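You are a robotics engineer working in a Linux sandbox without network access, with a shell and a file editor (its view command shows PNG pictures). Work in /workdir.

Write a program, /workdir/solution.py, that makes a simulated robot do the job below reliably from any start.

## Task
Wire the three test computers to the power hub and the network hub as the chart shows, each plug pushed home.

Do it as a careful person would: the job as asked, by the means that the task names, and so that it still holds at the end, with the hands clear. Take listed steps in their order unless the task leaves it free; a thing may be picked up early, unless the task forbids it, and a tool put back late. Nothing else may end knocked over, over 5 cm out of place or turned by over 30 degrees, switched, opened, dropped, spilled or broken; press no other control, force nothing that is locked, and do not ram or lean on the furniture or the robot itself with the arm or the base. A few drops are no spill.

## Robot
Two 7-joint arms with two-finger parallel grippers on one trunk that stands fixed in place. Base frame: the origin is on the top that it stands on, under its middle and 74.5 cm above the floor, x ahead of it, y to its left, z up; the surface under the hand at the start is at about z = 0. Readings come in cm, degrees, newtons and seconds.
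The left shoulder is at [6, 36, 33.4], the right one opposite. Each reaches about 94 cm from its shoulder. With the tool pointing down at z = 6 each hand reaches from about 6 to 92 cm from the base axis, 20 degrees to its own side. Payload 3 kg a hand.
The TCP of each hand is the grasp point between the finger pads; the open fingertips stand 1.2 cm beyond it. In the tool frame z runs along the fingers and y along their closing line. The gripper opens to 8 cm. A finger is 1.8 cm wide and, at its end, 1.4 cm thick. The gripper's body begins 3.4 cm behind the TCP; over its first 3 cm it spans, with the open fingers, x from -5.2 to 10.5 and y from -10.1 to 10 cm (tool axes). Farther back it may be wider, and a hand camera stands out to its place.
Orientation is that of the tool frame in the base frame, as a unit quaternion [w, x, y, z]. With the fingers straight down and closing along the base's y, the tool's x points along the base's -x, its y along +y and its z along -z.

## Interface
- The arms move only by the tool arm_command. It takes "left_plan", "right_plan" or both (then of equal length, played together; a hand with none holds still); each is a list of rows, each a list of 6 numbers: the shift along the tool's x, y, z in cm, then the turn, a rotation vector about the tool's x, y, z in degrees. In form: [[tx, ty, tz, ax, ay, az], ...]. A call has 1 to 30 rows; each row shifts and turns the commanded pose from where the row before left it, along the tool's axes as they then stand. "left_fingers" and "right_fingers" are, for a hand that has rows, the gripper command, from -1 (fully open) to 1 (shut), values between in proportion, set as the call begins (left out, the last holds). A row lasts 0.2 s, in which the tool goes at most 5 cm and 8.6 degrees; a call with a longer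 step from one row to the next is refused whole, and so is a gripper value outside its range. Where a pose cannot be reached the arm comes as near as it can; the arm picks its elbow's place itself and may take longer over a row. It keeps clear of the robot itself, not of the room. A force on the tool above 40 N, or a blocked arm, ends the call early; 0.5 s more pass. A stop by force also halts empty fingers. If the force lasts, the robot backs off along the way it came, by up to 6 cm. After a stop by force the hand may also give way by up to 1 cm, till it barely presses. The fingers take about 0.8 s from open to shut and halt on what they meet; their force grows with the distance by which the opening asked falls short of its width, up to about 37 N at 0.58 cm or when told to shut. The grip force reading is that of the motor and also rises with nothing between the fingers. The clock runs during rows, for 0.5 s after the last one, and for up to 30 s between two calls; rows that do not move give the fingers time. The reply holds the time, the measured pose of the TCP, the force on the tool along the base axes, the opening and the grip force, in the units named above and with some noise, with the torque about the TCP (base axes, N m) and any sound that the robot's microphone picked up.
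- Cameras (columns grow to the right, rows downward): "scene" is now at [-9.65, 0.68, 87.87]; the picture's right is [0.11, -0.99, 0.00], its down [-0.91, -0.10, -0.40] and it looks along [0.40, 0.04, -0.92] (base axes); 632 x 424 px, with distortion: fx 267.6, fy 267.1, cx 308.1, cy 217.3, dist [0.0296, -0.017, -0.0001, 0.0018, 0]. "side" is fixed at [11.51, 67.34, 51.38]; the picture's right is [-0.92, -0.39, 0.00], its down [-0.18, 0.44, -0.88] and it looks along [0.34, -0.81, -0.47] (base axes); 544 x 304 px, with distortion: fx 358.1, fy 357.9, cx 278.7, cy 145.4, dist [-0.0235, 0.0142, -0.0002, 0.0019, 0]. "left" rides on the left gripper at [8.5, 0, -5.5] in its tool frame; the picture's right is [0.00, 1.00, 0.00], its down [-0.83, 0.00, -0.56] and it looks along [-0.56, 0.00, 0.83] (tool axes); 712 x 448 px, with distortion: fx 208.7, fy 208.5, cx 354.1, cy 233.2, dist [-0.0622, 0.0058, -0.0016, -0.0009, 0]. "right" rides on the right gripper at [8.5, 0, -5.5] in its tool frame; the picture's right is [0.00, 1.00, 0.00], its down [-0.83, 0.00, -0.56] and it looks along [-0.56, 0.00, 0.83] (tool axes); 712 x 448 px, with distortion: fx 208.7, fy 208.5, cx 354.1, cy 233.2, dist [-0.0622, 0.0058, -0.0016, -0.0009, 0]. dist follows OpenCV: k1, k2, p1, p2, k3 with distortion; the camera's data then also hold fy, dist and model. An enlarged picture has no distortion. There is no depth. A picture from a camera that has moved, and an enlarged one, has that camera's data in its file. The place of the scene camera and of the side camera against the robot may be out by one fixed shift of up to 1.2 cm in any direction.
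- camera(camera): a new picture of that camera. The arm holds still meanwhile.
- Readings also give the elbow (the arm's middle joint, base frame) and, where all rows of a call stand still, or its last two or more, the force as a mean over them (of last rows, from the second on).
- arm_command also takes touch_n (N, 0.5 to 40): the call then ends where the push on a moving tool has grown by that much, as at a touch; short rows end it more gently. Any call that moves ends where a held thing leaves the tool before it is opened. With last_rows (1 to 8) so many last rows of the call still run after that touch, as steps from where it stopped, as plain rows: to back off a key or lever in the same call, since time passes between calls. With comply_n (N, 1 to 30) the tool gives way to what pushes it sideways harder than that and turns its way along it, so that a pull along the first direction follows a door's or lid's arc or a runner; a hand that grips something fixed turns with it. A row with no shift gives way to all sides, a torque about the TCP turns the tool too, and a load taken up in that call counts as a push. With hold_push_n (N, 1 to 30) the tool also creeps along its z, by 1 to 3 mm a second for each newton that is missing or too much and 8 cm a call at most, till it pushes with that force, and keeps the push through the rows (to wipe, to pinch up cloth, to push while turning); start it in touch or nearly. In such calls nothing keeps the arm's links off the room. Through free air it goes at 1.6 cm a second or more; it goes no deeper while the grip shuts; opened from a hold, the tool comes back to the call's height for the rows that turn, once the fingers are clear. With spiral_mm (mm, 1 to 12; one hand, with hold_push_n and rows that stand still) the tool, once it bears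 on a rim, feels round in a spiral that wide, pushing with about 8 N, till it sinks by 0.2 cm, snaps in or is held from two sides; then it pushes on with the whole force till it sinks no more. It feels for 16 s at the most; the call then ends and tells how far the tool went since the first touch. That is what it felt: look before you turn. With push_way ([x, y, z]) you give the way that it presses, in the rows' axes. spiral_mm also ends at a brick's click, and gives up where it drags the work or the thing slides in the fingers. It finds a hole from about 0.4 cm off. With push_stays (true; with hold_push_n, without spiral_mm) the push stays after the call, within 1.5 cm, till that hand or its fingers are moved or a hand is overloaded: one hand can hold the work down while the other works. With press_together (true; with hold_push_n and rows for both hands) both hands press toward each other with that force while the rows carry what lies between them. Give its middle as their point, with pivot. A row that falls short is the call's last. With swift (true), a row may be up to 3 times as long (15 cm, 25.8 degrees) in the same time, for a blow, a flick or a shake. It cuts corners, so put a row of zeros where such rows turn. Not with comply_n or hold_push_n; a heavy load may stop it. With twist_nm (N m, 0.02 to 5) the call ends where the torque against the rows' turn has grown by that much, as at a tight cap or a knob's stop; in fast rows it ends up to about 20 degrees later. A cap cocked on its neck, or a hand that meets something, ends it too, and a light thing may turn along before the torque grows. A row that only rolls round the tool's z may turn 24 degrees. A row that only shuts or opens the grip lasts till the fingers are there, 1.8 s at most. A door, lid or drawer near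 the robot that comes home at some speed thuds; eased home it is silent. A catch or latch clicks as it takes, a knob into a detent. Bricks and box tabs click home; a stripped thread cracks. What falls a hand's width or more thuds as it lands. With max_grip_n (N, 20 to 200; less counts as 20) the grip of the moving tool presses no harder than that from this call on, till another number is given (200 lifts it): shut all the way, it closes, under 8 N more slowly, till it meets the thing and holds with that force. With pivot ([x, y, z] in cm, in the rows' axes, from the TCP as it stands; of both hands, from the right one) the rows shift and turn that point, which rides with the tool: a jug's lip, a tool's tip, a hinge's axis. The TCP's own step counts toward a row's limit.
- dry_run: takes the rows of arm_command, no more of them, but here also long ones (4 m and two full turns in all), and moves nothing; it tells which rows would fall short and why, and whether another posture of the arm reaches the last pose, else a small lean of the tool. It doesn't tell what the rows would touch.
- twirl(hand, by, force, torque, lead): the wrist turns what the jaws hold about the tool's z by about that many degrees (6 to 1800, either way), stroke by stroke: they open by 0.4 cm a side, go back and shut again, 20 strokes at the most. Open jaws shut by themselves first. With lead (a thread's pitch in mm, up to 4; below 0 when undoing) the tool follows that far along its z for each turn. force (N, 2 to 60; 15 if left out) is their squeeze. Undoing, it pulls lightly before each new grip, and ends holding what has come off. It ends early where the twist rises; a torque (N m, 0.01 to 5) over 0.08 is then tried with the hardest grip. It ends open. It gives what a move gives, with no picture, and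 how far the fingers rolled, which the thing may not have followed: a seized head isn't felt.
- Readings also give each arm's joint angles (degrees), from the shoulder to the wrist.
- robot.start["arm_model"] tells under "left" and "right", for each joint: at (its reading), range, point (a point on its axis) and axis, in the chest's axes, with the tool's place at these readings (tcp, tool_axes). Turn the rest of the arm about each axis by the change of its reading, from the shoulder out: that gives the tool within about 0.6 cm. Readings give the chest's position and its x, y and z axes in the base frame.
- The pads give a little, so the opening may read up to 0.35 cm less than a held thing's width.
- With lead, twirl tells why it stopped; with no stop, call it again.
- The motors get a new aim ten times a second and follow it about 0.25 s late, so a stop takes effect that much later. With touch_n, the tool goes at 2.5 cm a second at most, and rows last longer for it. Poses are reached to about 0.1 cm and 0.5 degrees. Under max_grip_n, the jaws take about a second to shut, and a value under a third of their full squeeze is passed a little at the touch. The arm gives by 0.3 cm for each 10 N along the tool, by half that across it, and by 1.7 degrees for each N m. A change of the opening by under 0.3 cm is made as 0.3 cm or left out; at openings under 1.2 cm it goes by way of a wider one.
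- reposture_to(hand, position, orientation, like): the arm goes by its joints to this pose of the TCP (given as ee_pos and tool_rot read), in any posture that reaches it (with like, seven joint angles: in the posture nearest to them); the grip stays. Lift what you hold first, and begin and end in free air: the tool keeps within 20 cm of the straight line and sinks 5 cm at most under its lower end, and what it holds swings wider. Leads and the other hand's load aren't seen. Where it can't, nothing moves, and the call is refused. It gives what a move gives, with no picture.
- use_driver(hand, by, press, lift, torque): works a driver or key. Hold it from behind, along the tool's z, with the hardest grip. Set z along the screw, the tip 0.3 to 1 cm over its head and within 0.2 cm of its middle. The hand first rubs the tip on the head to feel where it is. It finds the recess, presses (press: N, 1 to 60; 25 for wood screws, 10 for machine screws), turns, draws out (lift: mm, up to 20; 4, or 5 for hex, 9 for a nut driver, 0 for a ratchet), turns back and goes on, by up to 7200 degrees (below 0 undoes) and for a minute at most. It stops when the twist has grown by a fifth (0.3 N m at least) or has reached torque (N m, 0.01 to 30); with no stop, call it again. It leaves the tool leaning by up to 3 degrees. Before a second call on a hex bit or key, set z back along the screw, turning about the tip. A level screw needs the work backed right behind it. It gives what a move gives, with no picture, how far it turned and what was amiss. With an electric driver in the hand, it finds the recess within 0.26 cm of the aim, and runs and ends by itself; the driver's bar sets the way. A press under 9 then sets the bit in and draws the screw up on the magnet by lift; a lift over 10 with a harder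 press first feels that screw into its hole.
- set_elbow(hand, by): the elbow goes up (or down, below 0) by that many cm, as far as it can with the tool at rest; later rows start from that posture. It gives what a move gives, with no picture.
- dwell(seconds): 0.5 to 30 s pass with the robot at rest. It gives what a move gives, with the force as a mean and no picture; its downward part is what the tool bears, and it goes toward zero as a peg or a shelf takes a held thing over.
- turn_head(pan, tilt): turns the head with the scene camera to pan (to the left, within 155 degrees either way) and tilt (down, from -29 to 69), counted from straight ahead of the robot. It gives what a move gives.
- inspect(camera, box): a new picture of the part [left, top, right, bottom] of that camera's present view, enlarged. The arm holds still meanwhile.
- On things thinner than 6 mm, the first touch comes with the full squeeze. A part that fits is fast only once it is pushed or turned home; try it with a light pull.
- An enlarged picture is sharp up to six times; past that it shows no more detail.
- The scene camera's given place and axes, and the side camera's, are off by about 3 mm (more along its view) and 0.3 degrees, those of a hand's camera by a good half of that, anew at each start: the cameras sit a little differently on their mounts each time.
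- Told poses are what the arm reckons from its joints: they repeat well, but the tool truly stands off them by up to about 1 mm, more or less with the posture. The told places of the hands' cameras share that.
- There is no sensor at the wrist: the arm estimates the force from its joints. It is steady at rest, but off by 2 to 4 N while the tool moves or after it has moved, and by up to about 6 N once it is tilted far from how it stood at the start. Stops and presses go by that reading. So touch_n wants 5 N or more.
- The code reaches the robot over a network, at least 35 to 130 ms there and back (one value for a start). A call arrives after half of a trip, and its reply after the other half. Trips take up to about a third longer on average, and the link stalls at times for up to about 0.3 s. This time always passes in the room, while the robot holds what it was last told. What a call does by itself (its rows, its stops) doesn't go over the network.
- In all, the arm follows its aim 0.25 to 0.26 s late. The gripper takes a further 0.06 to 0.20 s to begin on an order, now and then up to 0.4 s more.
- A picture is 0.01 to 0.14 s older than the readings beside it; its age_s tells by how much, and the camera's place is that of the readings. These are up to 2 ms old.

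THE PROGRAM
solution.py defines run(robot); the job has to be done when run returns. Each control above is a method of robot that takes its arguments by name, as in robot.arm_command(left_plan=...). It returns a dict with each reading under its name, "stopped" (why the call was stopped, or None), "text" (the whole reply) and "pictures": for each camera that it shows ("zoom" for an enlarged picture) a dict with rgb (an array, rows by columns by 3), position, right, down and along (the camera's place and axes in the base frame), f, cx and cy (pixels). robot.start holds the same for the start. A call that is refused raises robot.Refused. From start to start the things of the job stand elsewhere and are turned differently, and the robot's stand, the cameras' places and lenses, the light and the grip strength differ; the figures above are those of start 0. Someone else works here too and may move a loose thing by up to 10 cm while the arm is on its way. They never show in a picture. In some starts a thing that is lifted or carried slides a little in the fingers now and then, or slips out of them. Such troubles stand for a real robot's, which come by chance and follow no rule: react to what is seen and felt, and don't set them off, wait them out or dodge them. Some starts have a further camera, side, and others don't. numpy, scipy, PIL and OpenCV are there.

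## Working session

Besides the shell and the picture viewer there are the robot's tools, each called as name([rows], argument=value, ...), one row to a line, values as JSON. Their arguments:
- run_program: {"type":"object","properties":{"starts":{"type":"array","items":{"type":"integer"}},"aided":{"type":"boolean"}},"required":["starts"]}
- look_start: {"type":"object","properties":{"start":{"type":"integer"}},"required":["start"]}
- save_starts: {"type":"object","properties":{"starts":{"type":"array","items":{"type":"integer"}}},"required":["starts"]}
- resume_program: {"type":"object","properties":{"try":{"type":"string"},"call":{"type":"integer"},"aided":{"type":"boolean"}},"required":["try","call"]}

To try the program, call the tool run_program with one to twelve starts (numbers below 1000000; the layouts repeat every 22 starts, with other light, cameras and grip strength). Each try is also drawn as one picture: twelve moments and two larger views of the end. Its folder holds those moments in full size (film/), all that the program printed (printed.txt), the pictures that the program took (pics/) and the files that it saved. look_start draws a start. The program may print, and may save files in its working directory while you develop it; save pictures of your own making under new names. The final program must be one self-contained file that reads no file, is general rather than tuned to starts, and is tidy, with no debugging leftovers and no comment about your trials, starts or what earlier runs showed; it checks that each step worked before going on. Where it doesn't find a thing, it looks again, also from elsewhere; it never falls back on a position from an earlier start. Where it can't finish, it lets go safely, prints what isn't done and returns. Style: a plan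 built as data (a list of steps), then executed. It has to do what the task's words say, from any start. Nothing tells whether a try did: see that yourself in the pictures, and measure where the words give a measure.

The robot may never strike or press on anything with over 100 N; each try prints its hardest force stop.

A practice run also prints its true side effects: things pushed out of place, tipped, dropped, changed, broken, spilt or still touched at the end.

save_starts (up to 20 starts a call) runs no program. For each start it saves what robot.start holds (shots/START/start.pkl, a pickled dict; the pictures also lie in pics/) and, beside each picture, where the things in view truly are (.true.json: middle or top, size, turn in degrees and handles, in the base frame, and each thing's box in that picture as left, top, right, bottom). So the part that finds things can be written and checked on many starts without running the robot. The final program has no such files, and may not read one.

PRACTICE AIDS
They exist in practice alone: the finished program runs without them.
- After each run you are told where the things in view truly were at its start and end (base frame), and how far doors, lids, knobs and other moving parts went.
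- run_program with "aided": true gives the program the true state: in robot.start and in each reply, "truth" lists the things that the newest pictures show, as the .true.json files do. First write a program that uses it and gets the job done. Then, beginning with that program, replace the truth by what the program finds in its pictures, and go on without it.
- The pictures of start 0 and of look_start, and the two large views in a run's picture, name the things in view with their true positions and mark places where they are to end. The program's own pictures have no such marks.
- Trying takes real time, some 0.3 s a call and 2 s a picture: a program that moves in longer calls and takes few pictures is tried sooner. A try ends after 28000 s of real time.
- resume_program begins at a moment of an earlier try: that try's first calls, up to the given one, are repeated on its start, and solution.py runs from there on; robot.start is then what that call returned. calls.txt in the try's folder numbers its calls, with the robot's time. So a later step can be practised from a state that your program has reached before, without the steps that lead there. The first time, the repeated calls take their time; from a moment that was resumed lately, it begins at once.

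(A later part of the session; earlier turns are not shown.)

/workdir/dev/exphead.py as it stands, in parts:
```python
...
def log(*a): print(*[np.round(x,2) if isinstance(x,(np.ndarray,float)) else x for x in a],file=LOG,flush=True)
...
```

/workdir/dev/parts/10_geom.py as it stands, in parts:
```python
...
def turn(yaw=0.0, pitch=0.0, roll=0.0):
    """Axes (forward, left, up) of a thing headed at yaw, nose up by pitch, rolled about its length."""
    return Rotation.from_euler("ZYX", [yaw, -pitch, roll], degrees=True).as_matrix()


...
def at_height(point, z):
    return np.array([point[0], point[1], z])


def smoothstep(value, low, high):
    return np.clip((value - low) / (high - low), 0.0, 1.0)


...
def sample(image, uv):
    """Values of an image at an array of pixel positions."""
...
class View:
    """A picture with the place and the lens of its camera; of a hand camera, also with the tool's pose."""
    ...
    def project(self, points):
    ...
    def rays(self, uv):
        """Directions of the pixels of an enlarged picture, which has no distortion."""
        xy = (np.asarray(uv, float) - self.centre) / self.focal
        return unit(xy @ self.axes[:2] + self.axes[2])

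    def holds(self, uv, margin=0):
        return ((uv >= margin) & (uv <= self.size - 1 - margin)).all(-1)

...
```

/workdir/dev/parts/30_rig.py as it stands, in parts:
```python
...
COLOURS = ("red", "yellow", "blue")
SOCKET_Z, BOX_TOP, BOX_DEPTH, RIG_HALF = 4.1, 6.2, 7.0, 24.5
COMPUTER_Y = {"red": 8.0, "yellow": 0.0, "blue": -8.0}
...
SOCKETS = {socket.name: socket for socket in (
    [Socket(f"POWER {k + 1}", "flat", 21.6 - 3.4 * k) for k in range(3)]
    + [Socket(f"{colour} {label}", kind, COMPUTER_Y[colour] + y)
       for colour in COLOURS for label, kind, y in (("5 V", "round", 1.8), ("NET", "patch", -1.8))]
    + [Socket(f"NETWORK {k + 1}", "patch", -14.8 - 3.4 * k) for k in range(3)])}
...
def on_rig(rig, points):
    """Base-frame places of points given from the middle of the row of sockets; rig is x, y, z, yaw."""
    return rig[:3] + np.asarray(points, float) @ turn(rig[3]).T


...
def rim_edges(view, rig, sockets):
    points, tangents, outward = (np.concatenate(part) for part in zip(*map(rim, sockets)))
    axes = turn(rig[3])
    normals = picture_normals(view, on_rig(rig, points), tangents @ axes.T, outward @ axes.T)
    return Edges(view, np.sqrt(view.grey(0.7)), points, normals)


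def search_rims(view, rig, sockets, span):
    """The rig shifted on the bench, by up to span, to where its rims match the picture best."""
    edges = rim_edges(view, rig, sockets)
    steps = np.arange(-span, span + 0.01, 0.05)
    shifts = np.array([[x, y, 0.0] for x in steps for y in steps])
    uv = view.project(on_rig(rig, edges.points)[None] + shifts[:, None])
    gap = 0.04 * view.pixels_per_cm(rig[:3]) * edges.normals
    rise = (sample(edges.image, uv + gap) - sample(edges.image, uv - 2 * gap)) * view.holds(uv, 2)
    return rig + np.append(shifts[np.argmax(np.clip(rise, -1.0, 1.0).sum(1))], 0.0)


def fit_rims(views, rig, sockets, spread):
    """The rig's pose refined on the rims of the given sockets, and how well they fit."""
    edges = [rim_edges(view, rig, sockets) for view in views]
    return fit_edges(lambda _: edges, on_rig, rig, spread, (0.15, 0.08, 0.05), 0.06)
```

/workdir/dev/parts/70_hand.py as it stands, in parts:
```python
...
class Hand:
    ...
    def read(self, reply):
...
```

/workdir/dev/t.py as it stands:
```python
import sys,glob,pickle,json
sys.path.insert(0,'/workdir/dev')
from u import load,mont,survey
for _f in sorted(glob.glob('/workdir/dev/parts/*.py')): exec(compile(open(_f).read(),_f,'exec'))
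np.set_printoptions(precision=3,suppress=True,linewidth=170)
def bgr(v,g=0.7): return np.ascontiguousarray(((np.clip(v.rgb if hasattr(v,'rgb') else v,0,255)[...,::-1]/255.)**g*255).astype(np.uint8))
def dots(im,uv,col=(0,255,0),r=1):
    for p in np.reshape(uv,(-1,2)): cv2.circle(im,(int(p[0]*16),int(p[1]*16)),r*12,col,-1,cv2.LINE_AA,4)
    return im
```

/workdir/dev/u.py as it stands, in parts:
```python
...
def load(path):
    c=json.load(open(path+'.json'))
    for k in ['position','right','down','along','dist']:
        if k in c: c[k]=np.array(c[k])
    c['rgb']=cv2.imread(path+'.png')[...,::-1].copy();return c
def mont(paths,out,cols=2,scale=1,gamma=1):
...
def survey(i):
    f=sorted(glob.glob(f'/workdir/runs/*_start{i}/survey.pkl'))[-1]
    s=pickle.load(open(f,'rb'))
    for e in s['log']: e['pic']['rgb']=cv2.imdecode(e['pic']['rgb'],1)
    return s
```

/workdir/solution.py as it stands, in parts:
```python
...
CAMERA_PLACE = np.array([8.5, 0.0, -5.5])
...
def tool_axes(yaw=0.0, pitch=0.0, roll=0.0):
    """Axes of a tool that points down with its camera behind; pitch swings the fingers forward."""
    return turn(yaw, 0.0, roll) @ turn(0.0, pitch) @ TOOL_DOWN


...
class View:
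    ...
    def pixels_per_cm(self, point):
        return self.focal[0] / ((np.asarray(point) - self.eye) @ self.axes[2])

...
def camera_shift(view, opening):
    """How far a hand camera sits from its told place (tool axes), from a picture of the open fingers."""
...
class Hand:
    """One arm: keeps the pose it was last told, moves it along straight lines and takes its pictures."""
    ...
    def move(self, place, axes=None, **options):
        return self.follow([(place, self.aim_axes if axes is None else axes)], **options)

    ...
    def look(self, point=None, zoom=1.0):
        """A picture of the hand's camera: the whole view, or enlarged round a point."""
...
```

```bash
cd /workdir && python -c "
import sys;sys.path.insert(0,'dev')
from t import *
ims=[]
for i in (0,12):
    s=survey(i)
    for e in s['log']:
        if e['tag'].startswith('chart'): ims.append(bgr(View(e['pic']),1));print(e['tag'],e['pic']['rgb'].shape,e['pic']['position'])
for i in (0,12):
    s=pickle.load(open(f'shots/{i}/start.pkl','rb'));ims.append(bgr(View(s['pictures']['scene']),1))
mont(ims,'tmp/a.png',2)
for i in range(22):
    s=pickle.load(open(f'shots/{i}/start.pkl','rb'));print(i,np.round(s['pictures']['scene']['position']),s['head pan, tilt'],s['left_ee_pos'],s['right_ee_pos'])
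"
```

```text
chart (421, 632, 3) [-9.65  0.68 87.87]
chart (449, 712, 3) [34.99 -6.87 41.32]
chart (421, 632, 3) [-10.18  -3.99  88.41]
chart (449, 712, 3) [ 40.11 -31.4   41.44]
0 [-10.   1.  88.] [6.1, 66.3] [54.1, 14.4, 32.2] [49.7, -23.68, 34.55]
1 [-9. -1. 88.] [-7.0, 62.9] [57.72, 15.77, 27.2] [51.81, -30.84, 24.43]
2 [-9.  0. 88.] [3.6, 62.4] [52.57, 16.76, 28.68] [53.28, -34.61, 28.44]
3 [-9. -1. 89.] [-7.5, 60.1] [58.78, 12.43, 34.35] [52.5, -26.5, 27.96]
4 [-9. -2. 89.] [-17.7, 59.4] [55.81, 4.32, 31.0] [50.83, -33.89, 31.49]
5 [-10.  -2.  88.] [-21.4, 65.9] [54.8, 11.3, 31.11] [52.01, -34.56, 24.9]
6 [-9. -2. 88.] [-15.7, 63.7] [59.14, 18.25, 33.28] [46.07, -26.7, 25.09]
7 [-9. -1. 88.] [-10.1, 63.7] [59.43, 8.54, 30.56] [58.33, -35.23, 31.44]
8 [-10.  -0.  88.] [-2.0, 65.5] [57.7, 11.11, 29.8] [47.43, -35.54, 29.02]
9 [-9. -1. 88.] [-11.5, 63.1] [53.6, 4.92, 33.45] [45.83, -32.38, 30.83]
10 [-10.  -1.  88.] [-13.0, 65.0] [51.54, 16.01, 28.28] [51.53, -38.14, 31.9]
11 [-10.  -1.  88.] [-8.4, 65.8] [46.07, 15.25, 33.51] [54.77, -31.15, 29.3]
12 [-10.  -4.  88.] [-34.4, 61.6] [55.6, -6.47, 28.81] [41.72, -44.61, 28.69]
13 [-9. -2. 89.] [-15.6, 58.7] [55.73, 5.11, 29.01] [50.01, -44.82, 25.52]
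14 [-9. -1. 88.] [-6.8, 65.2] [55.21, 9.39, 25.1] [50.64, -34.01, 25.98]
15 [-10.  -1.  88.] [-11.6, 67.1] [46.68, 13.12, 25.97] [47.85, -29.03, 27.88]
16 [-9. -2. 89.] [-15.3, 59.8] [55.52, -6.9, 30.59] [45.8, -46.22, 35.2]
17 [-10.  -1.  88.] [-10.3, 66.4] [64.42, 23.17, 33.94] [48.33, -26.29, 31.38]
18 [-10.  -3.  88.] [-28.0, 65.9] [55.17, 3.97, 27.49] [38.27, -40.19, 33.63]
19 [-9. -1. 88.] [-6.0, 63.0] [59.33, 4.99, 30.57] [52.27, -36.38, 27.09]
20 [-10.  -1.  88.] [-13.1, 65.3] [47.28, 10.94, 25.03] [58.21, -32.18, 28.24]
21 [-10.  -1.  88.] [-9.5, 65.6] [55.42, 18.39, 27.25] [53.6, -26.27, 34.93]
```

View /workdir/tmp/a.png

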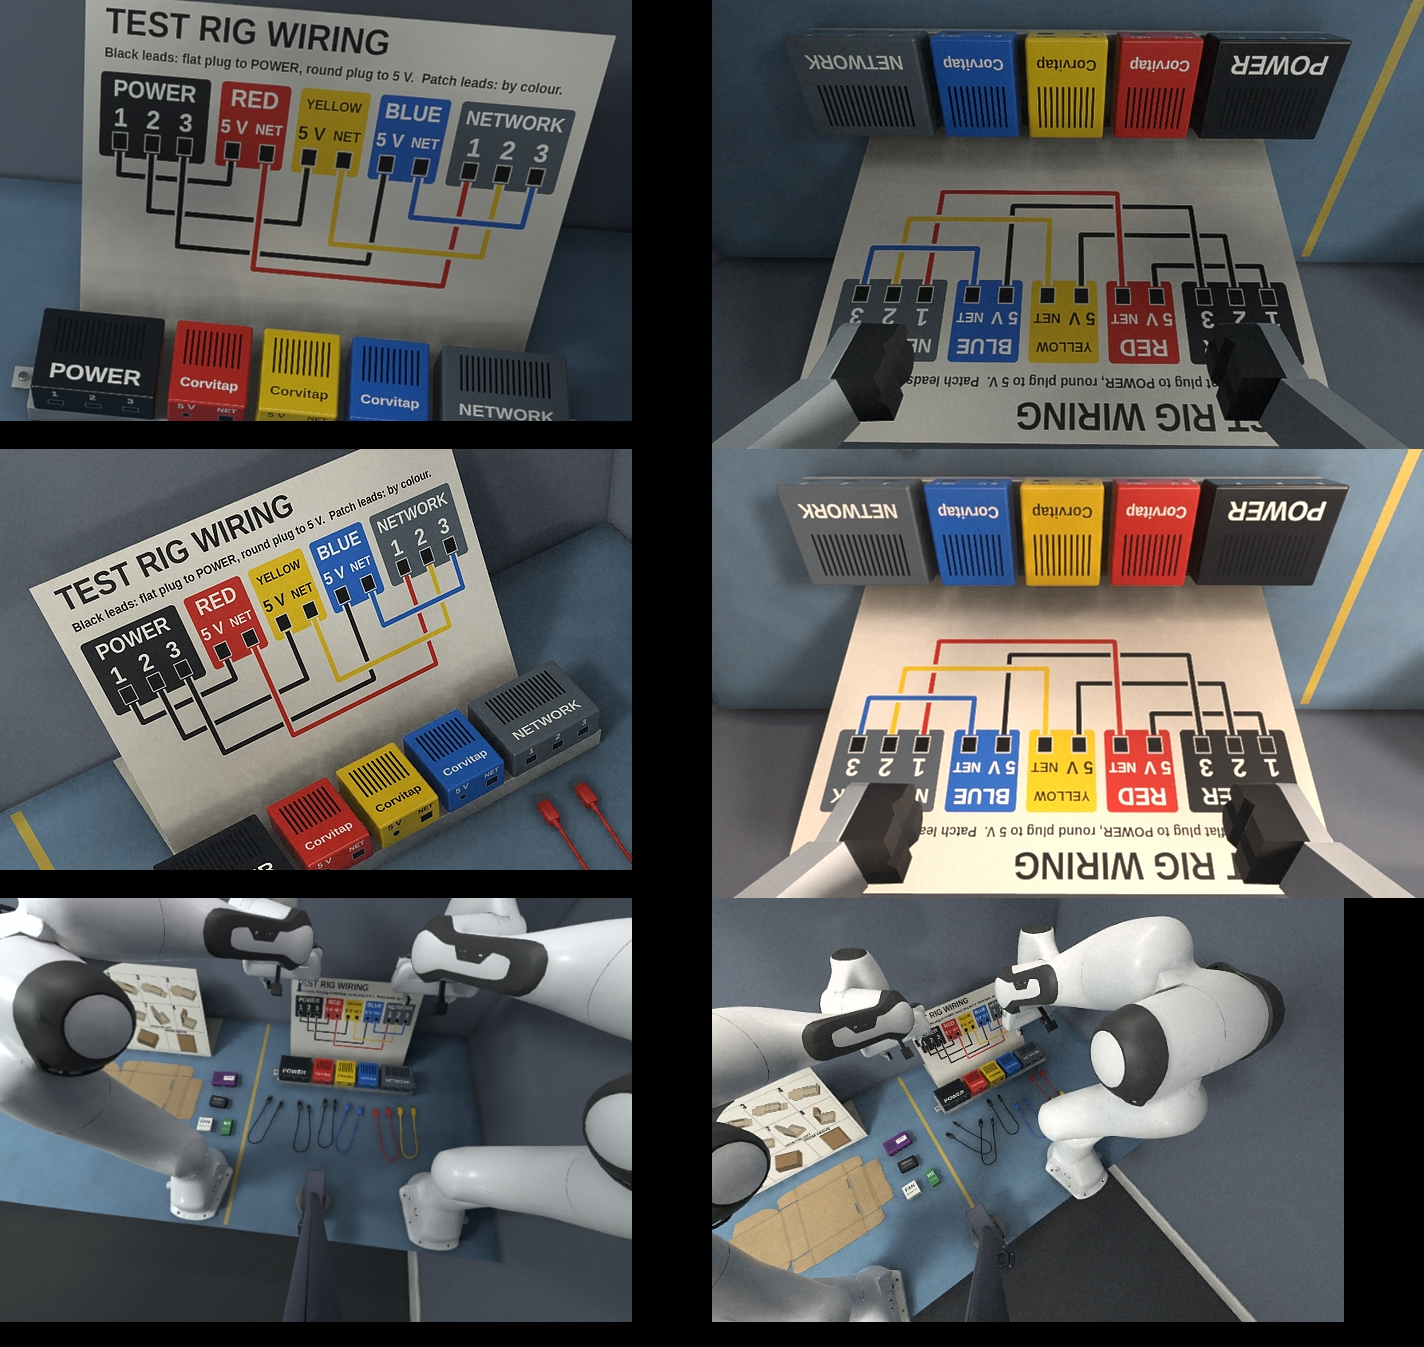

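```bash
cd /workdir && python -c "
import sys;sys.path.insert(0,'dev')
from t import *
def tri2(vs,uvs):
    A=0;b=0
    for v,uv in zip(vs,uvs):
        d=v.rays(np.array(uv,float));P=np.eye(3)-np.outer(d,d);A=A+P;b=b+P@v.eye
    return np.linalg.solve(A,b)
for i,pts,rig in ((0,[((120,139),(1268-712,297)),((536,176),(862-712,293)),((253,268),(1118-712,194)),((443,287),(941-712,192))],(40.5,-7)),(12,[((128,695-449),(1268-712,747-449)),((450,545-449),(859-712,744-449)),((294,735-449),(1115-712,642-449)),((435,664-449),(938-712,641-449))],(45.5,-32))):
    s=survey(i);vs=[View(e['pic']) for e in s['log'] if e['tag'].startswith('chart')]
    for p in pts: print(i,tri2(vs,p)-[rig[0],rig[1],0])
"
```

```text
0 [19.562 17.866 16.53 ]
0 [ 19.615 -18.359  16.183]
0 [13.921  5.037  7.955]
0 [ 13.922 -12.534   7.641]
12 [19.653 18.497 16.42 ]
12 [ 15.313 -14.82   20.523]
12 [14.582  5.488  6.918]
12 [ 14.516 -12.149   6.992]
```

```bash
cd /workdir && cat > dev/parts/35_chart.py <<'EOF'


def flatten(view, origin, down, right, shape, step):
    """The picture laid onto a plane: pixel (row, column) is at origin + step * (row * down + column * right)."""
    rows, columns = np.mgrid[:shape[0], :shape[1]]
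    uv = view.project(origin + step * (rows[..., None] * np.asarray(down) + columns[..., None] * np.asarray(right)))
    return sample(view.rgb, uv), view.holds(uv)


def paint(rgb):
    """How clearly each pixel has each of the three strong colours, from 0 to 1."""
    red, green, blue = np.moveaxis(np.log(rgb + 8.0), -1, 0)
    return {"red": smoothstep(red - np.maximum(green, blue), 0.3, 0.65),
            "yellow": smoothstep(np.minimum(red, green) - blue, 0.35, 0.7) * smoothstep(green - red, -0.65, -0.45),
            "blue": smoothstep(blue - red, 0.65, 0.95) * smoothstep(blue - green, 0.2, 0.4)}


def spot_rig(view):
    """The rig's rough pose from the tops of the three computers, or None."""
    step, best = 0.25, (0.55, None)
    for yaw in range(-30, 31, 3):
        axes = turn(yaw)
        corner = np.array([45.0, 0.0, BOX_TOP]) + axes @ [40.0, 70.0, 0.0]
        rgb, seen = flatten(view, corner, -axes[:, 0], -axes[:, 1], (320, 560), step)
        match = sum(np.roll(cv2.blur((share * seen).astype(np.float32), (26, 28)),
                            int(COMPUTER_Y[colour] / step), 1) for colour, share in paint(rgb).items()) / 3
        row, column = np.unravel_index(np.argmax(match), match.shape)
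        if match[row, column] > best[0]:
            middle = corner - axes @ [row * step + BOX_DEPTH / 2, column * step, 0.0]
            best = (match[row, column], np.array([middle[0], middle[1], SOCKET_Z, yaw]))
    return best[1]


# ------------------------------------------------------------------ the chart

CHART_FOOT, CHART_LEAN = 9.8, 31.0
Wire = namedtuple("Wire", "colour sockets")


def colour_name(rgb):
    """The name of a colour on the chart; rgb is given as a share of the paper's."""
    shares = paint(np.asarray(rgb) * 200)
    strongest = max(shares, key=shares.get)
    return strongest if shares[strongest] > 0.3 else "black" if np.mean(rgb) < 0.33 else "grey"


def read_chart(view, rig):
    """The wires of the chart that leans behind the rig, or None if the picture doesn't give a whole wiring.

    Each wire drops from its two terminals to a level of its own, so equal drops belong together.
    """
    per_cm, axes = 12, turn(rig[3])
    down = -axes @ turn(0, 90 - CHART_LEAN)[:, 0]
    corner = on_rig(rig, [CHART_FOOT, 20.0, -rig[2]]) - 21 * down
    rgb, _ = flatten(view, corner, down, -axes[:, 1], (17 * per_cm, 40 * per_cm), 1 / per_cm)
    rgb = cv2.GaussianBlur(rgb, (0, 0), 0.8)
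    paper = cv2.morphologyEx(rgb, cv2.MORPH_CLOSE, np.ones((1, 13 * per_cm)))
    shade = rgb / np.maximum(paper, 1.0)
    ink = shade.min(-1) < 0.68
    boxes = np.flatnonzero(ink[:7 * per_cm].mean(1) > 0.7)
    if not len(boxes):
        return None
    top = boxes[-1] + per_cm // 2
    stubs, count = ndimage.label(ink[top - 1:top + 2].all(0))
    columns = [int(round(np.flatnonzero(stubs == k + 1).mean())) for k in range(count)
               if 0.2 * per_cm < (stubs == k + 1).sum() < 0.9 * per_cm]
    if len(columns) != len(SOCKETS):
        return None

    labels = {"black": [f"POWER {k}" for k in (1, 2, 3)], "grey": [f"NETWORK {k}" for k in (1, 2, 3)],
              **{colour: [f"{colour} 5 V", f"{colour} NET"] for colour in COLOURS}}
    upright = ndimage.binary_opening(ink, np.ones((int(0.8 * per_cm), 2)))
    ends = []
    for column in columns:
        beside = shade[top - int(1.5 * per_cm):top - int(0.8 * per_cm), [column - 11, column - 10, column + 10, column + 11]]
        free = labels[colour_name(np.median(beside, (0, 1)))]
        drop = np.flatnonzero(upright[:, column - 5:column + 6].any(1))
        if not free or not len(drop):
            return None
        ends.append((drop[-1], column, SOCKETS[free.pop(0)], colour_name(shade[top, column])))

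    wires = []
    ends.sort(key=lambda end: end[0])
    for first, second in zip(ends[::2], ends[1::2]):
        (drop, left, a, colour), (other_drop, right, b, other_colour) = sorted((first, second), key=lambda end: end[1])
        level = (drop + other_drop) // 2
        joined = abs(drop - other_drop) < 0.6 * per_cm and ink[level - 5:level + 1, left:right].any(0).mean() > 0.7
        kinds = {a.kind, b.kind} == ({"flat", "round"} if colour == "black" else {"patch"})
        if not (joined and kinds and colour == other_colour):
            return None
        wires.append(Wire(colour, (a, b)))
    return wires if sorted(wire.colour for wire in wires) == sorted(("black",) * 3 + COLOURS) else None
EOF
python -c "
import sys,time;sys.path.insert(0,'dev')
from t import *
for i in range(26):
    s=pickle.load(open(f'shots/{i}/start.pkl','rb'));t=time.time();print(i,spot_rig(View(s['pictures']['scene'])),round(time.time()-t,1),end=' | ')
for i,rig in ((0,[40.5,-7,4.1,0]),(5,None),(12,[45.5,-32,4.1,0])):
    s=survey(i)
    if rig is None: rig=spot_rig(View(pickle.load(open(f'shots/{i}/start.pkl','rb'))['pictures']['scene']))
    for e in s['log']:
        if e['tag'].startswith('chart'):
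            w=read_chart(View(e['pic']),np.array(rig));print(i,w and [(x.colour,x.sockets[0].name,x.sockets[1].name) for x in w])
"
```

```text
0 [41.152 -6.558  4.1   -3.   ] 0.4 | 1 [ 46.154 -12.457   4.1     3.   ] 0.4 | 2 [41.25 -7.5   4.1   0.  ] 0.4 | 3 [42.15 -6.61  4.1  -3.  ] 0.4 | 4 [ 47.165 -12.654   4.1     3.   ] 0.4 | 5 [42.61  -7.385  4.1   -3.   ] 0.4 | 6 [46.644 -6.845  4.1   -3.   ] 0.5 | 7 [ 46.75 -12.5    4.1    0.  ] 0.4 | 8 [42.163 -6.36   4.1   -3.   ] 0.4 | 9 [ 46.  -11.5   4.1   0. ] 0.4 | 10 [42.5 -7.   4.1  0. ] 0.4 | 11 [41.152 -6.558  4.1   -3.   ] 0.5 | 12 [ 45.5  -30.75   4.1    0.  ] 0.5 | 13 [ 45.365 -11.747   4.1     3.   ] 0.5 | 14 [40.876 -7.044  4.1   -3.   ] 0.4 | 15 [41.375 -7.07   4.1   -3.   ] 0.5 | 16 [ 46.  -21.    4.1   0. ] 0.5 | 17 [42.5 -7.5  4.1  0. ] 0.5 | 18 [ 39.149 -17.33    4.1     3.   ] 0.4 | 19 [ 47.644 -11.654   4.1    -3.   ] 0.4 | 20 [40.873 -7.226  4.1    3.   ] 0.4 | 21 [40.915 -6.295  4.1   -3.   ] 0.4 | 22 [40.665 -6.282  4.1   -3.   ] 0.4 | 23 [ 45.25 -11.25   4.1    0.  ] 0.4 | 24 [40.626 -7.031  4.1   -3.   ] 0.4 | 25 [41.   -6.25  4.1   0.  ] 0.4 | 0 None
0 None
5 None
5 None
12 None
12 None
```

```bash
cd /workdir && python -c "
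import sys,time;sys.path.insert(0,'dev')
from t import *
ims=[]
for i,rig in ((0,[40.5,-7,4.1,0]),(12,[45.5,-32,4.1,0])):
    s=survey(i);rig=np.array(rig)
    for e in s['log']:
        if e['tag'].startswith('chart'):
            view=View(e['pic']);per_cm, axes = 12, turn(rig[3])
            down = -axes @ turn(0, 90 - CHART_LEAN)[:, 0]
            corner = on_rig(rig, [CHART_FOOT, 20.0, -rig[2]]) - 21 * down
            rgb, _ = flatten(view, corner, down, -axes[:, 1], (17 * per_cm, 40 * per_cm), 1 / per_cm)
            rgb = cv2.GaussianBlur(rgb, (0, 0), 0.8)
            paper = cv2.morphologyEx(rgb, cv2.MORPH_CLOSE, np.ones((1, 13 * per_cm)))
            shade = rgb / np.maximum(paper, 1.0)
            ims+=[bgr(rgb,1),bgr(shade*255,1),bgr(np.repeat(shade.min(-1)[...,None]<0.68,3,2)*255.,1)]
mont(ims,'tmp/a.png',3)
"
```

```text
(no output)
```

View /workdir/tmp/a.png

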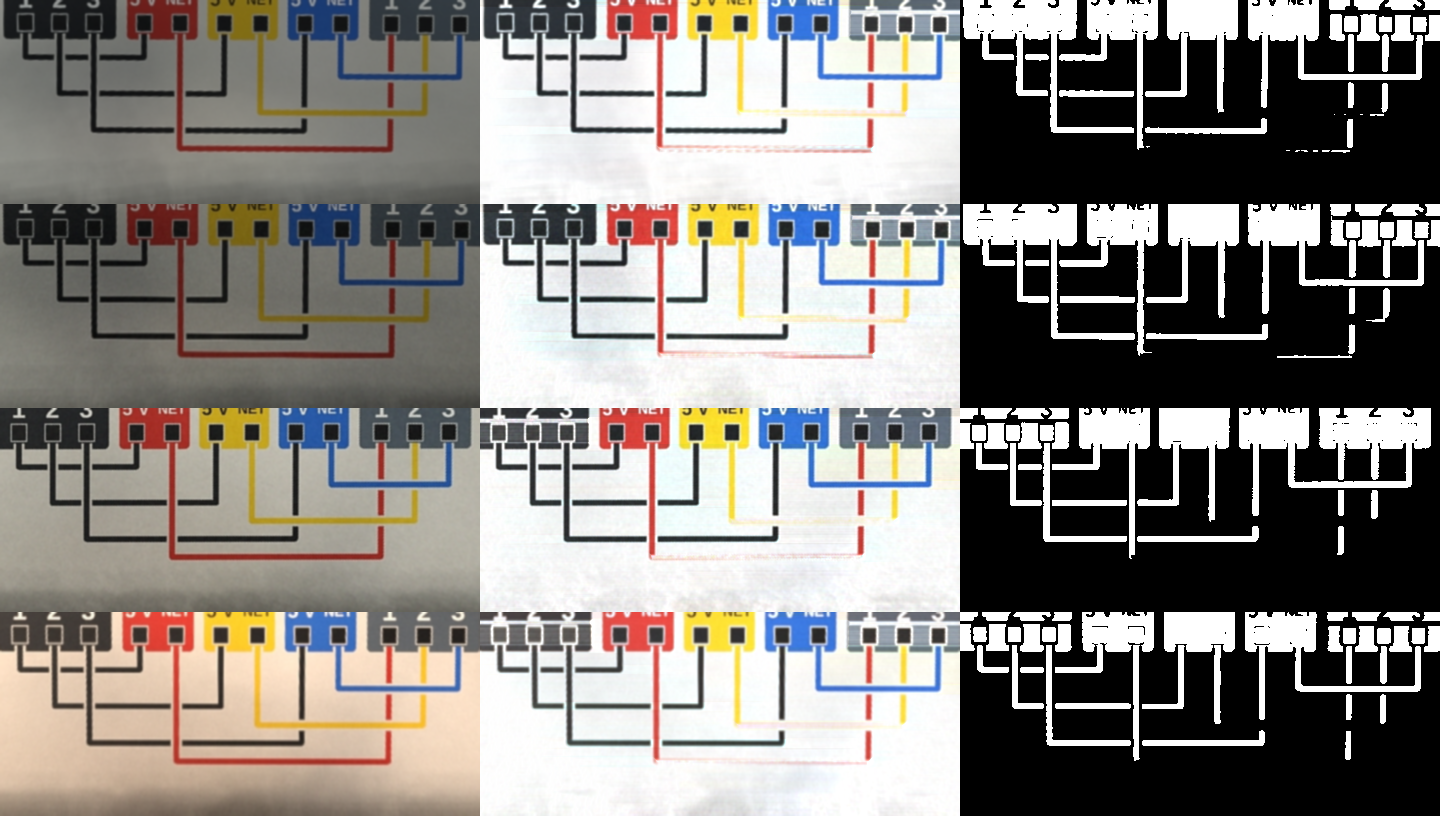

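```bash
cd /workdir && python - <<'EOF'
p='dev/parts/35_chart.py';s=open(p).read()
s=s.replace("""    paper = cv2.morphologyEx(rgb, cv2.MORPH_CLOSE, np.ones((1, 13 * per_cm)))
""","""    paper = cv2.dilate(cv2.blur(rgb, (5, 5)), np.ones((6 * per_cm, 2 * per_cm)), anchor=(per_cm, 0))
""")
s=s.replace("""               if 0.2 * per_cm < (stubs == k + 1).sum() < 0.9 * per_cm]""","""               if 0.2 * per_cm < (stubs == k + 1).sum() < 0.9 * per_cm]
    columns = [column for column in columns if per_cm <= column < 39 * per_cm]""")
a=s.index("def spot_rig");b=s.index("# ------------------------------------------------------------------ the chart")
s=s[:a]+'''def spot_rig(view, middle, span, turns):
    """The rig's rough pose from the tops of the three computers, sought within span of middle, or None."""
    step, best = span / 250, (0.5, None)
    top = np.outer(*(np.abs(np.arange(-20 * step - side / 2, 20 * step + side / 2, step)) < side / 2
                     for side in (BOX_DEPTH, 7.0))).astype(np.float32)
    top = cv2.GaussianBlur(top / top.sum(), (0, 0), 0.4 / step)
    for yaw in turns:
        axes = turn(yaw)
        corner = at_height(middle, BOX_TOP) + axes @ [0.6 * span, span, 0.0]
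        rgb, seen = flatten(view, corner, -axes[:, 0], -axes[:, 1], (300, 500), step)
        match = sum(np.roll(cv2.filter2D((share * seen).astype(np.float32), -1, top),
                            round(COMPUTER_Y[colour] / step), 1) for colour, share in paint(rgb).items()) / 3
        row, column = np.unravel_index(np.argmax(match), match.shape)
        if match[row, column] > best[0]:
            face = corner - axes @ [row * step + BOX_DEPTH / 2, column * step, 0.0]
            best = (match[row, column], np.array([face[0], face[1], SOCKET_Z, yaw]))
    return best[1]


'''+s[b:]
open(p,'w').write(s)
EOF
python -c "
import sys,time;sys.path.insert(0,'dev')
from t import *
for i in range(0,26,2):
    s=pickle.load(open(f'shots/{i}/start.pkl','rb'));t=time.time();print(i,spot_rig(View(s['pictures']['scene']),[45,0],62.5,range(-30,31,5)),round(time.time()-t,1),end=' | ')
for i in (0,5,12):
    s=survey(i)
    rig=spot_rig(View(pickle.load(open(f'shots/{i}/start.pkl','rb'))['pictures']['scene']),[45,0],62.5,range(-30,31,5))
    es=[e for e in s['log'] if e['tag'].startswith('chart')]
    rig=spot_rig(View(es[1]['pic']),on_rig(rig,[3.5,0,0]),20,rig[3]+np.arange(-8,8.1,0.5));print(rig)
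    for e in es:
            w=read_chart(View(e['pic']),np.array(rig));print(i,w and [(x.colour,x.sockets[0].name,x.sockets[1].name) for x in w])
"
```

```text
0 [40.5  -6.75  4.1   0.  ] 0.4 | 2 [40.75 -7.25  4.1   0.  ] 0.4 | 4 [ 47.25 -12.25   4.1    0.  ] 0.4 | 6 [46.25 -7.    4.1   0.  ] 0.4 | 8 [42.  -6.5  4.1  0. ] 0.4 | 10 [42.   -6.75  4.1   0.  ] 0.4 | 12 [ 45.75 -31.     4.1    0.  ] 0.4 | 14 [40.25 -7.25  4.1   0.  ] 0.4 | 16 [ 46.  -21.    4.1   0. ] 0.4 | 18 [ 39.75 -17.25   4.1    0.  ] 0.4 | 20 [41.   -6.75  4.1   0.  ] 0.4 | 22 [40.  -6.5  4.1  0. ] 0.4 | 24 [40.   -7.25  4.1   0.  ] 0.4 | [41.224 -7.174  4.1    0.5  ]
0 [('black', 'POWER 1', 'red 5 V'), ('blue', 'blue NET', 'NETWORK 3'), ('black', 'POWER 2', 'yellow 5 V'), ('yellow', 'yellow NET', 'NETWORK 2'), ('black', 'POWER 3', 'blue 5 V'), ('red', 'red NET', 'NETWORK 1')]
0 [('black', 'POWER 1', 'red 5 V'), ('blue', 'blue NET', 'NETWORK 3'), ('black', 'POWER 2', 'yellow 5 V'), ('yellow', 'yellow NET', 'NETWORK 2'), ('black', 'POWER 3', 'blue 5 V'), ('red', 'red NET', 'NETWORK 1')]
[41.03 -6.94  4.1   0.  ]
5 [('black', 'POWER 1', 'red 5 V'), ('blue', 'blue NET', 'NETWORK 3'), ('black', 'POWER 2', 'yellow 5 V'), ('yellow', 'yellow NET', 'NETWORK 2'), ('black', 'POWER 3', 'blue 5 V'), ('red', 'red NET', 'NETWORK 1')]
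5 [('black', 'POWER 1', 'red 5 V'), ('blue', 'blue NET', 'NETWORK 3'), ('black', 'POWER 2', 'yellow 5 V'), ('yellow', 'yellow NET', 'NETWORK 2'), ('black', 'POWER 3', 'blue 5 V'), ('red', 'red NET', 'NETWORK 1')]
[ 46.318 -31.906   4.1     0.5  ]
12 [('black', 'POWER 1', 'red 5 V'), ('blue', 'blue NET', 'NETWORK 3'), ('black', 'POWER 2', 'yellow 5 V'), ('yellow', 'yellow NET', 'NETWORK 2'), ('black', 'POWER 3', 'blue 5 V'), ('red', 'red NET', 'NETWORK 1')]
12 [('black', 'POWER 1', 'red 5 V'), ('blue', 'blue NET', 'NETWORK 3'), ('black', 'POWER 2', 'yellow 5 V'), ('yellow', 'yellow NET', 'NETWORK 2'), ('black', 'POWER 3', 'blue 5 V'), ('red', 'red NET', 'NETWORK 1')]
```

```bash
cd /workdir && python - <<'EOF'
p='dev/parts/35_chart.py';s=open(p).read()
a=s.index("def spot_rig");b=s.index("# ------------------------------------------------------------------ the chart")
s=s[:a]+'''def spot_rig(view):
    """The rig's rough pose from the tops of the three computers, or None."""
    step, best = 0.25, (0.5, None)
    top = np.pad(np.ones((28, 28), np.float32), 6)
    top = cv2.GaussianBlur(top / top.sum(), (0, 0), 1.6)
    for yaw in np.arange(-30, 31, 2.5):
        axes = turn(yaw)
        corner = np.array([45.0, 0.0, BOX_TOP]) + axes @ [37.5, 62.5, 0.0]
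        rgb, seen = flatten(view, corner, -axes[:, 0], -axes[:, 1], (300, 500), step)
        match = sum(np.roll(cv2.filter2D((share * seen).astype(np.float32), -1, top),
                            round(COMPUTER_Y[colour] / step), 1) for colour, share in paint(rgb).items()) / 3
        row, column = np.unravel_index(np.argmax(match), match.shape)
        if match[row, column] > best[0]:
            face = corner - axes @ [row * step + 3.5, column * step, 0.0]
            best = (match[row, column], np.array([face[0], face[1], SOCKET_Z, yaw]))
    return best[1]


'''+s[b:]
open(p,'w').write(s)
p='dev/parts/30_rig.py';s=open(p).read()
a=s.index("def search_rims");b=s.index("def fit_rims")
s=s[:a]+'''def search_rims(view, rig, sockets):
    """The rig shifted and turned on the bench to where its rims match the picture best."""
    edges = rim_edges(view, rig, sockets)
    gap = 0.04 * view.pixels_per_cm(rig[:3]) * edges.normals
    steps = np.arange(-2.0, 2.01, 0.06)
    shifts = np.array([[x, y, 0.0] for x in steps for y in steps])
    found = []
    for yaw in rig[3] + np.arange(-3.0, 3.1, 0.75):
        uv = view.project(on_rig(np.append(rig[:3], yaw), edges.points)[None] + shifts[:, None])
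        rise = (sample(edges.image, uv + gap) - sample(edges.image, uv - 2 * gap)) * view.holds(uv, 2)
        match = np.clip(rise, -1.0, 1.0).sum(1)
        found.append((match.max(), np.append(rig[:3] + shifts[np.argmax(match)], yaw)))
    return max(found, key=lambda item: item[0])[1]


'''+s[b:]
s=s.replace("SOCKET_Z, BOX_TOP, BOX_DEPTH, RIG_HALF = 4.1, 6.2, 7.0, 24.5","SOCKET_Z, BOX_TOP, BOX_DEPTH, RIG_HALF = 4.1, 6.2, 8.5, 24.5")
open(p,'w').write(s)
EOF
cat > dev/exp4.py <<'EOF'

import pickle
def run(robot):
    out={}
    def keep(tag,v_):
        out[tag]=v_
    rig=spot_rig(View(robot.start['pictures']['scene']));r0=rig.copy()
    h=Hand(robot,'right');l=Hand(robot,'left')
    l.move([41,51,42],tool_axes())
    h.move(on_rig(rig,[3,0,32]),tool_axes(rig[3]),rest=1)
    v=h.look(on_rig(rig,[14,0,5]),2.2);keep('chart',v);w=read_chart(v,rig)
    h.move(on_rig(rig,[-3,0,6]),rest=2)
    v=h.look(on_rig(rig,[0,0,0.5]),2.2);sh=camera_shift(v,h.opening)
    if sh is not None: h.shift=sh
    v=h.look(on_rig(rig,[0,0,0.5]),2.2);keep('mid',v)
    so=[k for k in SOCKETS.values() if abs(k.y)<11]
    rig,q=fit_rims([v],search_rims(v,rig,so),so,[1,1,1,2]);r1=rig.copy();vs=[v]
    for dy in (17,-17):
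        h.move(on_rig(rig,[-3,dy,6]),rest=2);vs.append(h.look(on_rig(rig,[0,dy,0.5]),3));keep(f'end{dy}',vs[-1])
    rig,q2=fit_rims(vs,rig,list(SOCKETS.values()),[1,1,1,2])
    A=tool_axes(rig[3],-25)
    h.move(on_rig(rig,[-12,-1,41])-A@CAMERA_PLACE,A,rest=2)
    for dy in (19,-19):
        keep(f'over{dy}',h.look(on_rig(rig,[-15,dy,-4.1]),2.8))
    c=[int(a) for a in (256,60,456,260)]
    sq=robot.inspect(camera='right',box=c)['pictures']['zoom']['rgb'].shape
    print(w is not None,sh is not None and np.round(sh,2),np.round(r0,1),np.round(r1,2),round(q,2),np.round(rig,2),round(q2,2),sq,h.elbow)
    for v in out.values(): v.rgb=v.rgb.astype(np.uint8)
    pickle.dump({'rig':rig,**{k:v.__dict__ for k,v in out.items()}},open('views.pkl','wb'))
EOF
cat dev/parts/*.py dev/exp4.py > solution.py; python -c "
import pickle;s=pickle.load(open('shots/0/start.pkl','rb'));print(s['arm_model']['right']['range'],s['arm_model']['right']['at'])"
```

```text
[[-164.0, 164.0], [-99.0, 99.0], [-164.0, 164.0], [6.0, 174.0], [-164.0, 164.0], [-33.0, 179.0], [-209.0, 119.0]] [7.28, -16.95, 7.93, 134.88, 2.64, 61.74, 13.76]
```

run_program(starts=[1,3,5,9,12])

```text
start 1: the program ran to its end; ended at 18 s after 14 calls; force stops 0; side effects: none; picture: runs/011_start1/film.png
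truly, at the start (base frame, cm): power lead middle [23.4, 7.6, 0.4]; flat power plug middle [32.0, 14.2, 0.5], turned -65.0 degrees; round power plug middle [32.3, 9.6, 0.6], turned -58.0 degrees; power lead middle [31.2, 8.5, 0.8]; flat power plug middle [40.9, 8.4, 0.5], turned -99.0 degrees; round power plug middle [40.1, 3.8, 0.6], turned -99.0 degrees; power lead middle [26.5, -0.3, 0.5]; flat power plug middle [36.3, -2.9, 0.5], turned -117.0 degrees; round power plug middle [34.0, -6.8, 0.6], turned -120.0 degrees; red patch lead middle [30.6, -29.6, 0.3]; red patch plug middle [40.2, -25.7, 0.6], turned -81.0 degrees; red patch plug middle [41.0, -30.2, 0.6], turned -81.0 degrees; yellow patch lead middle [23.5, -38.0, 0.3]; yellow patch plug middle [33.4, -35.4, 0.6], turned -88.0 degrees; yellow patch plug middle [33.6, -40.0, 0.6], turned -88.0 degrees; blue patch lead middle [29.0, -11.4, 0.3]
truly, at the end (base frame, cm): power lead middle [23.4, 7.6, 0.4]; flat power plug middle [32.0, 14.2, 0.5], turned -65.0 degrees; round power plug middle [32.3, 9.6, 0.6], turned -58.0 degrees; power lead middle [31.2, 8.5, 0.8]; flat power plug middle [40.9, 8.4, 0.5], turned -99.0 degrees; round power plug middle [40.1, 3.8, 0.6], turned -99.0 degrees; power lead middle [26.5, -0.3, 0.5]; flat power plug middle [36.3, -2.9, 0.5], turned -117.0 degrees; round power plug middle [34.0, -6.8, 0.6], turned -120.0 degrees; red patch lead middle [30.6, -29.6, 0.3]; red patch plug middle [40.2, -25.7, 0.6], turned -81.0 degrees; red patch plug middle [41.0, -30.2, 0.6], turned -81.0 degrees; yellow patch lead middle [23.5, -38.0, 0.3]; yellow patch plug middle [33.4, -35.4, 0.6], turned -88.0 degrees; yellow patch plug middle [33.6, -40.0, 0.6], turned -88.0 degrees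; blue patch lead middle [29.0, -11.4, 0.3]
True [-0.23  0.    0.42] [ 46.  -12.2   4.1   0. ] [ 4.544e+01 -1.195e+01  4.160e+00  1.000e-02] 1.0 [ 4.543e+01 -1.195e+01  4.170e+00  3.000e-02] 0.94 (449, 712, 3) [  5.78 -33.81  66.01]

start 3: the program ran to its end; ended at 18 s after 14 calls; force stops 0; side effects: none; picture: runs/011_start3/film.png
truly, at the start (base frame, cm): power lead middle [25.0, 21.5, 0.3]; flat power plug middle [35.1, 21.4, 0.5], turned -103.0 degrees; round power plug middle [34.1, 17.0, 0.6], turned -103.0 degrees; power lead middle [20.3, 6.9, 0.3]; flat power plug middle [28.6, 11.9, 0.5], turned -77.0 degrees; round power plug middle [30.8, 7.6, 0.6], turned -78.0 degrees; power lead middle [19.3, 1.7, 0.4]; flat power plug middle [29.1, -0.7, 0.5], turned -115.0 degrees; round power plug middle [27.1, -4.6, 0.6], turned -118.0 degrees; red patch lead middle [25.4, -21.9, 0.3]; red patch plug middle [34.8, -17.7, 0.6], turned -79.0 degrees; red patch plug middle [35.7, -22.2, 0.6], turned -79.0 degrees; yellow patch lead middle [27.4, -35.6, 0.3]; yellow patch plug middle [37.6, -34.2, 0.6], turned -95.0 degrees; yellow patch plug middle [37.1, -38.8, 0.6], turned -95.0 degrees; blue patch lead middle [23.5, -10.0, 0.3]
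truly, at the end (base frame, cm): power lead middle [25.0, 21.5, 0.3]; flat power plug middle [35.1, 21.4, 0.5], turned -103.0 degrees; round power plug middle [34.1, 17.0, 0.6], turned -103.0 degrees; power lead middle [20.3, 6.9, 0.3]; flat power plug middle [28.6, 11.9, 0.5], turned -77.0 degrees; round power plug middle [30.8, 7.6, 0.6], turned -78.0 degrees; power lead middle [19.3, 1.7, 0.4]; flat power plug middle [29.1, -0.7, 0.5], turned -115.0 degrees; round power plug middle [27.1, -4.6, 0.6], turned -118.0 degrees; red patch lead middle [25.4, -21.9, 0.3]; red patch plug middle [34.8, -17.7, 0.6], turned -79.0 degrees; red patch plug middle [35.7, -22.2, 0.6], turned -79.0 degrees; yellow patch lead middle [27.4, -35.6, 0.3]; yellow patch plug middle [37.6, -34.2, 0.6], turned -95.0 degrees; yellow patch plug middle [37.1, -38.8, 0.6], turned -95.0 degrees; blue patch lead middle [23.5, -10.0, 0.3]
True [-0.03  0.04  0.28] [41.2 -7.   4.1  0. ] [40.37 -6.99  4.1   0.12] 0.81 [ 4.037e+01 -6.990e+00  4.110e+00  4.000e-02] 0.85 (449, 712, 3) [  3.72 -34.31  65.91]

start 5: the program ran to its end; ended at 17 s after 14 calls; force stops 0; side effects: none; picture: runs/011_start5/film.png
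truly, at the start (base frame, cm): power lead middle [13.8, 12.0, 0.3]; flat power plug middle [22.6, 16.9, 0.5], turned -74.0 degrees; round power plug middle [23.9, 12.5, 0.6], turned -74.0 degrees; power lead middle [25.5, 14.4, 0.5]; flat power plug middle [35.5, 14.1, 0.5], turned -107.0 degrees; round power plug middle [34.2, 9.7, 0.6], turned -107.0 degrees; power lead middle [23.0, 3.5, 0.3]; flat power plug middle [32.9, 1.7, 0.5], turned -113.0 degrees; round power plug middle [31.1, -2.6, 0.6], turned -113.0 degrees; red patch lead middle [15.3, -9.7, 0.3]; red patch plug middle [25.2, -6.9, 0.6], turned -88.0 degrees; red patch plug middle [25.4, -11.5, 0.6], turned -88.0 degrees; yellow patch lead middle [28.4, -27.4, 1.7]; yellow patch plug middle [37.3, -31.1, 0.7], turned -134.0 degrees; yellow patch plug middle [35.8, -34.4, 0.8], turned -44.0 degrees; blue patch lead middle [25.2, -22.0, 0.4]
truly, at the end (base frame, cm): power lead middle [13.8, 12.0, 0.3]; flat power plug middle [22.6, 16.9, 0.5], turned -74.0 degrees; round power plug middle [23.9, 12.5, 0.6], turned -74.0 degrees; power lead middle [25.5, 14.4, 0.5]; flat power plug middle [35.5, 14.1, 0.5], turned -107.0 degrees; round power plug middle [34.2, 9.7, 0.6], turned -107.0 degrees; power lead middle [23.0, 3.5, 0.3]; flat power plug middle [32.9, 1.7, 0.5], turned -113.0 degrees; round power plug middle [31.1, -2.6, 0.6], turned -113.0 degrees; red patch lead middle [15.3, -9.7, 0.3]; red patch plug middle [25.2, -6.9, 0.6], turned -88.0 degrees; red patch plug middle [25.4, -11.5, 0.6], turned -88.0 degrees; yellow patch lead middle [28.4, -27.4, 1.7]; yellow patch plug middle [37.3, -31.1, 0.7], turned -134.0 degrees; yellow patch plug middle [35.8, -34.4, 0.8], turned -44.0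 degrees; blue patch lead middle [25.2, -22.0, 0.4]
False [-0.1  -0.02 -0.12] [41.6 -7.9  4.1  2.5] [40.39 -6.98  4.15  0.08] 0.74 [ 4.042e+01 -6.980e+00  4.160e+00 -2.000e-02] 0.81 (449, 712, 3) [  3.61 -34.11  65.89]

start 9: the program ran to its end; ended at 18 s after 14 calls; force stops 0; side effects: none; picture: runs/011_start9/film.png
truly, at the start (base frame, cm): power lead middle [23.4, 15.8, 0.3]; flat power plug middle [33.1, 13.0, 0.5], turned -119.0 degrees; round power plug middle [30.9, 9.0, 0.6], turned -119.0 degrees; power lead middle [30.2, 2.0, 0.3]; flat power plug middle [39.8, 5.1, 0.5], turned -85.0 degrees; round power plug middle [40.2, 0.5, 0.6], turned -85.0 degrees; power lead middle [28.6, -4.9, 0.3]; flat power plug middle [38.5, -3.0, 0.5], turned -92.0 degrees; round power plug middle [38.3, -7.6, 0.6], turned -92.0 degrees; red patch lead middle [29.6, -20.8, 0.3]; red patch plug middle [39.4, -24.1, 0.6], turned -121.0 degrees; red patch plug middle [37.1, -27.9, 0.6], turned -122.0 degrees; yellow patch lead middle [29.3, -42.7, 0.3]; yellow patch plug middle [38.9, -38.7, 0.6], turned -80.0 degrees; yellow patch plug middle [39.6, -43.3, 0.6], turned -81.0 degrees; blue patch lead middle [27.6, -11.2, 1.8]
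truly, at the end (base frame, cm): power lead middle [23.4, 15.8, 0.3]; flat power plug middle [33.1, 13.0, 0.5], turned -119.0 degrees; round power plug middle [30.9, 9.0, 0.6], turned -119.0 degrees; power lead middle [30.2, 2.0, 0.3]; flat power plug middle [39.8, 5.1, 0.5], turned -85.0 degrees; round power plug middle [40.2, 0.5, 0.6], turned -85.0 degrees; power lead middle [28.6, -4.9, 0.3]; flat power plug middle [38.5, -3.0, 0.5], turned -92.0 degrees; round power plug middle [38.3, -7.6, 0.6], turned -92.0 degrees; red patch lead middle [29.6, -20.8, 0.3]; red patch plug middle [39.4, -24.1, 0.6], turned -121.0 degrees; red patch plug middle [37.1, -27.9, 0.6], turned -122.0 degrees; yellow patch lead middle [29.3, -42.7, 0.3]; yellow patch plug middle [38.9, -38.7, 0.6], turned -80.0 degrees; yellow patch plug middle [39.6, -43.3, 0.6], turned -81.0 degrees; blue patch lead middle [27.6, -11.2, 1.8]
True [-0.26 -0.07  0.31] [ 45.2 -11.5   4.1   0. ] [ 4.543e+01 -1.198e+01  4.120e+00  1.000e-02] 0.84 [ 45.43 -11.99   4.13   0.06] 0.9 (449, 712, 3) [  5.4  -33.5   65.99]

start 12: the program ran to its end; ended at 18 s after 14 calls; force stops 0; side effects: none; picture: runs/011_start12/film.png
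truly, at the start (base frame, cm): power lead middle [29.2, -11.4, 0.4]; flat power plug middle [36.6, -5.1, 0.5], turned -67.0 degrees; round power plug middle [39.5, -9.3, 0.6], turned -68.0 degrees; power lead middle [25.0, -14.4, 0.3]; flat power plug middle [34.7, -16.9, 0.5], turned -118.0 degrees; round power plug middle [32.7, -21.0, 0.6], turned -117.0 degrees; power lead middle [30.6, -26.2, 0.3]; flat power plug middle [40.5, -24.6, 0.5], turned -94.0 degrees; round power plug middle [40.2, -29.2, 0.6], turned -94.0 degrees; red patch lead middle [30.8, -47.3, 0.3]; red patch plug middle [41.1, -46.0, 0.6], turned -96.0 degrees; red patch plug middle [40.6, -50.5, 0.6], turned -96.0 degrees; yellow patch lead middle [17.1, -49.5, 0.3]; yellow patch plug middle [26.9, -46.4, 0.6], turned -86.0 degrees; yellow patch plug middle [27.3, -51.0, 0.6], turned -86.0 degrees; blue patch lead middle [23.3, -34.0, 0.3]
truly, at the end (base frame, cm): power lead middle [29.2, -11.4, 0.4]; flat power plug middle [36.6, -5.1, 0.5], turned -67.0 degrees; round power plug middle [39.5, -9.3, 0.6], turned -68.0 degrees; power lead middle [25.0, -14.4, 0.3]; flat power plug middle [34.7, -16.9, 0.5], turned -118.0 degrees; round power plug middle [32.7, -21.0, 0.6], turned -117.0 degrees; power lead middle [30.6, -26.2, 0.3]; flat power plug middle [40.5, -24.6, 0.5], turned -94.0 degrees; round power plug middle [40.2, -29.2, 0.6], turned -94.0 degrees; red patch lead middle [30.8, -47.3, 0.3]; red patch plug middle [41.1, -46.0, 0.6], turned -96.0 degrees; red patch plug middle [40.6, -50.5, 0.6], turned -96.0 degrees; yellow patch lead middle [17.1, -49.5, 0.3]; yellow patch plug middle [26.9, -46.4, 0.6], turned -86.0 degrees; yellow patch plug middle [27.3, -51.0, 0.6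], turned -86.0 degrees; blue patch lead middle [23.3, -34.0, 0.3]
False [-0.06 -0.15  0.28] [ 45.8 -31.2   4.1   0. ] [ 45.48 -32.02   4.16  -0.13] 0.9 [ 45.47 -32.03   4.16   0.05] 0.88 (449, 712, 3) [  0.8  -32.91  65.49]
```

```bash
cd /workdir && cat >> dev/t.py <<'EOF'
def views(i,run='*'):
    d=pickle.load(open(sorted(glob.glob(f'/workdir/runs/{run}_start{i}/views.pkl'))[-1],'rb'));o={}
    for k,e in d.items():
        if k=='rig': o[k]=e;continue
        v=View.__new__(View);v.__dict__.update(e);v.rgb=v.rgb.astype(np.float32);o[k]=v
    return o
EOF
python -c "
import sys,time;sys.path.insert(0,'dev')
from t import *
ims=[]
for i in (1,3,5,9,12):
    o=views(i);rig=o['rig'];print(i,read_chart(o['chart'],rig) is not None)
    parts=[flatten(o[k],on_rig(rig,[3,40,-3.6]),[-1,0,0],[0,-1,0],(400,800),0.1) for k in ('over19','over-19')]
    im=np.where((np.arange(800)<400)[None,:,None],parts[0][0]*parts[0][1][...,None],parts[1][0]*parts[1][1][...,None])
    ims.append(bgr(im,0.8))
ims.append(bgr(o['over-19'],0.8))
mont(ims,'tmp/a.png',2)
"
```

```text
1 True
3 True
5 True
9 True
12 True
```

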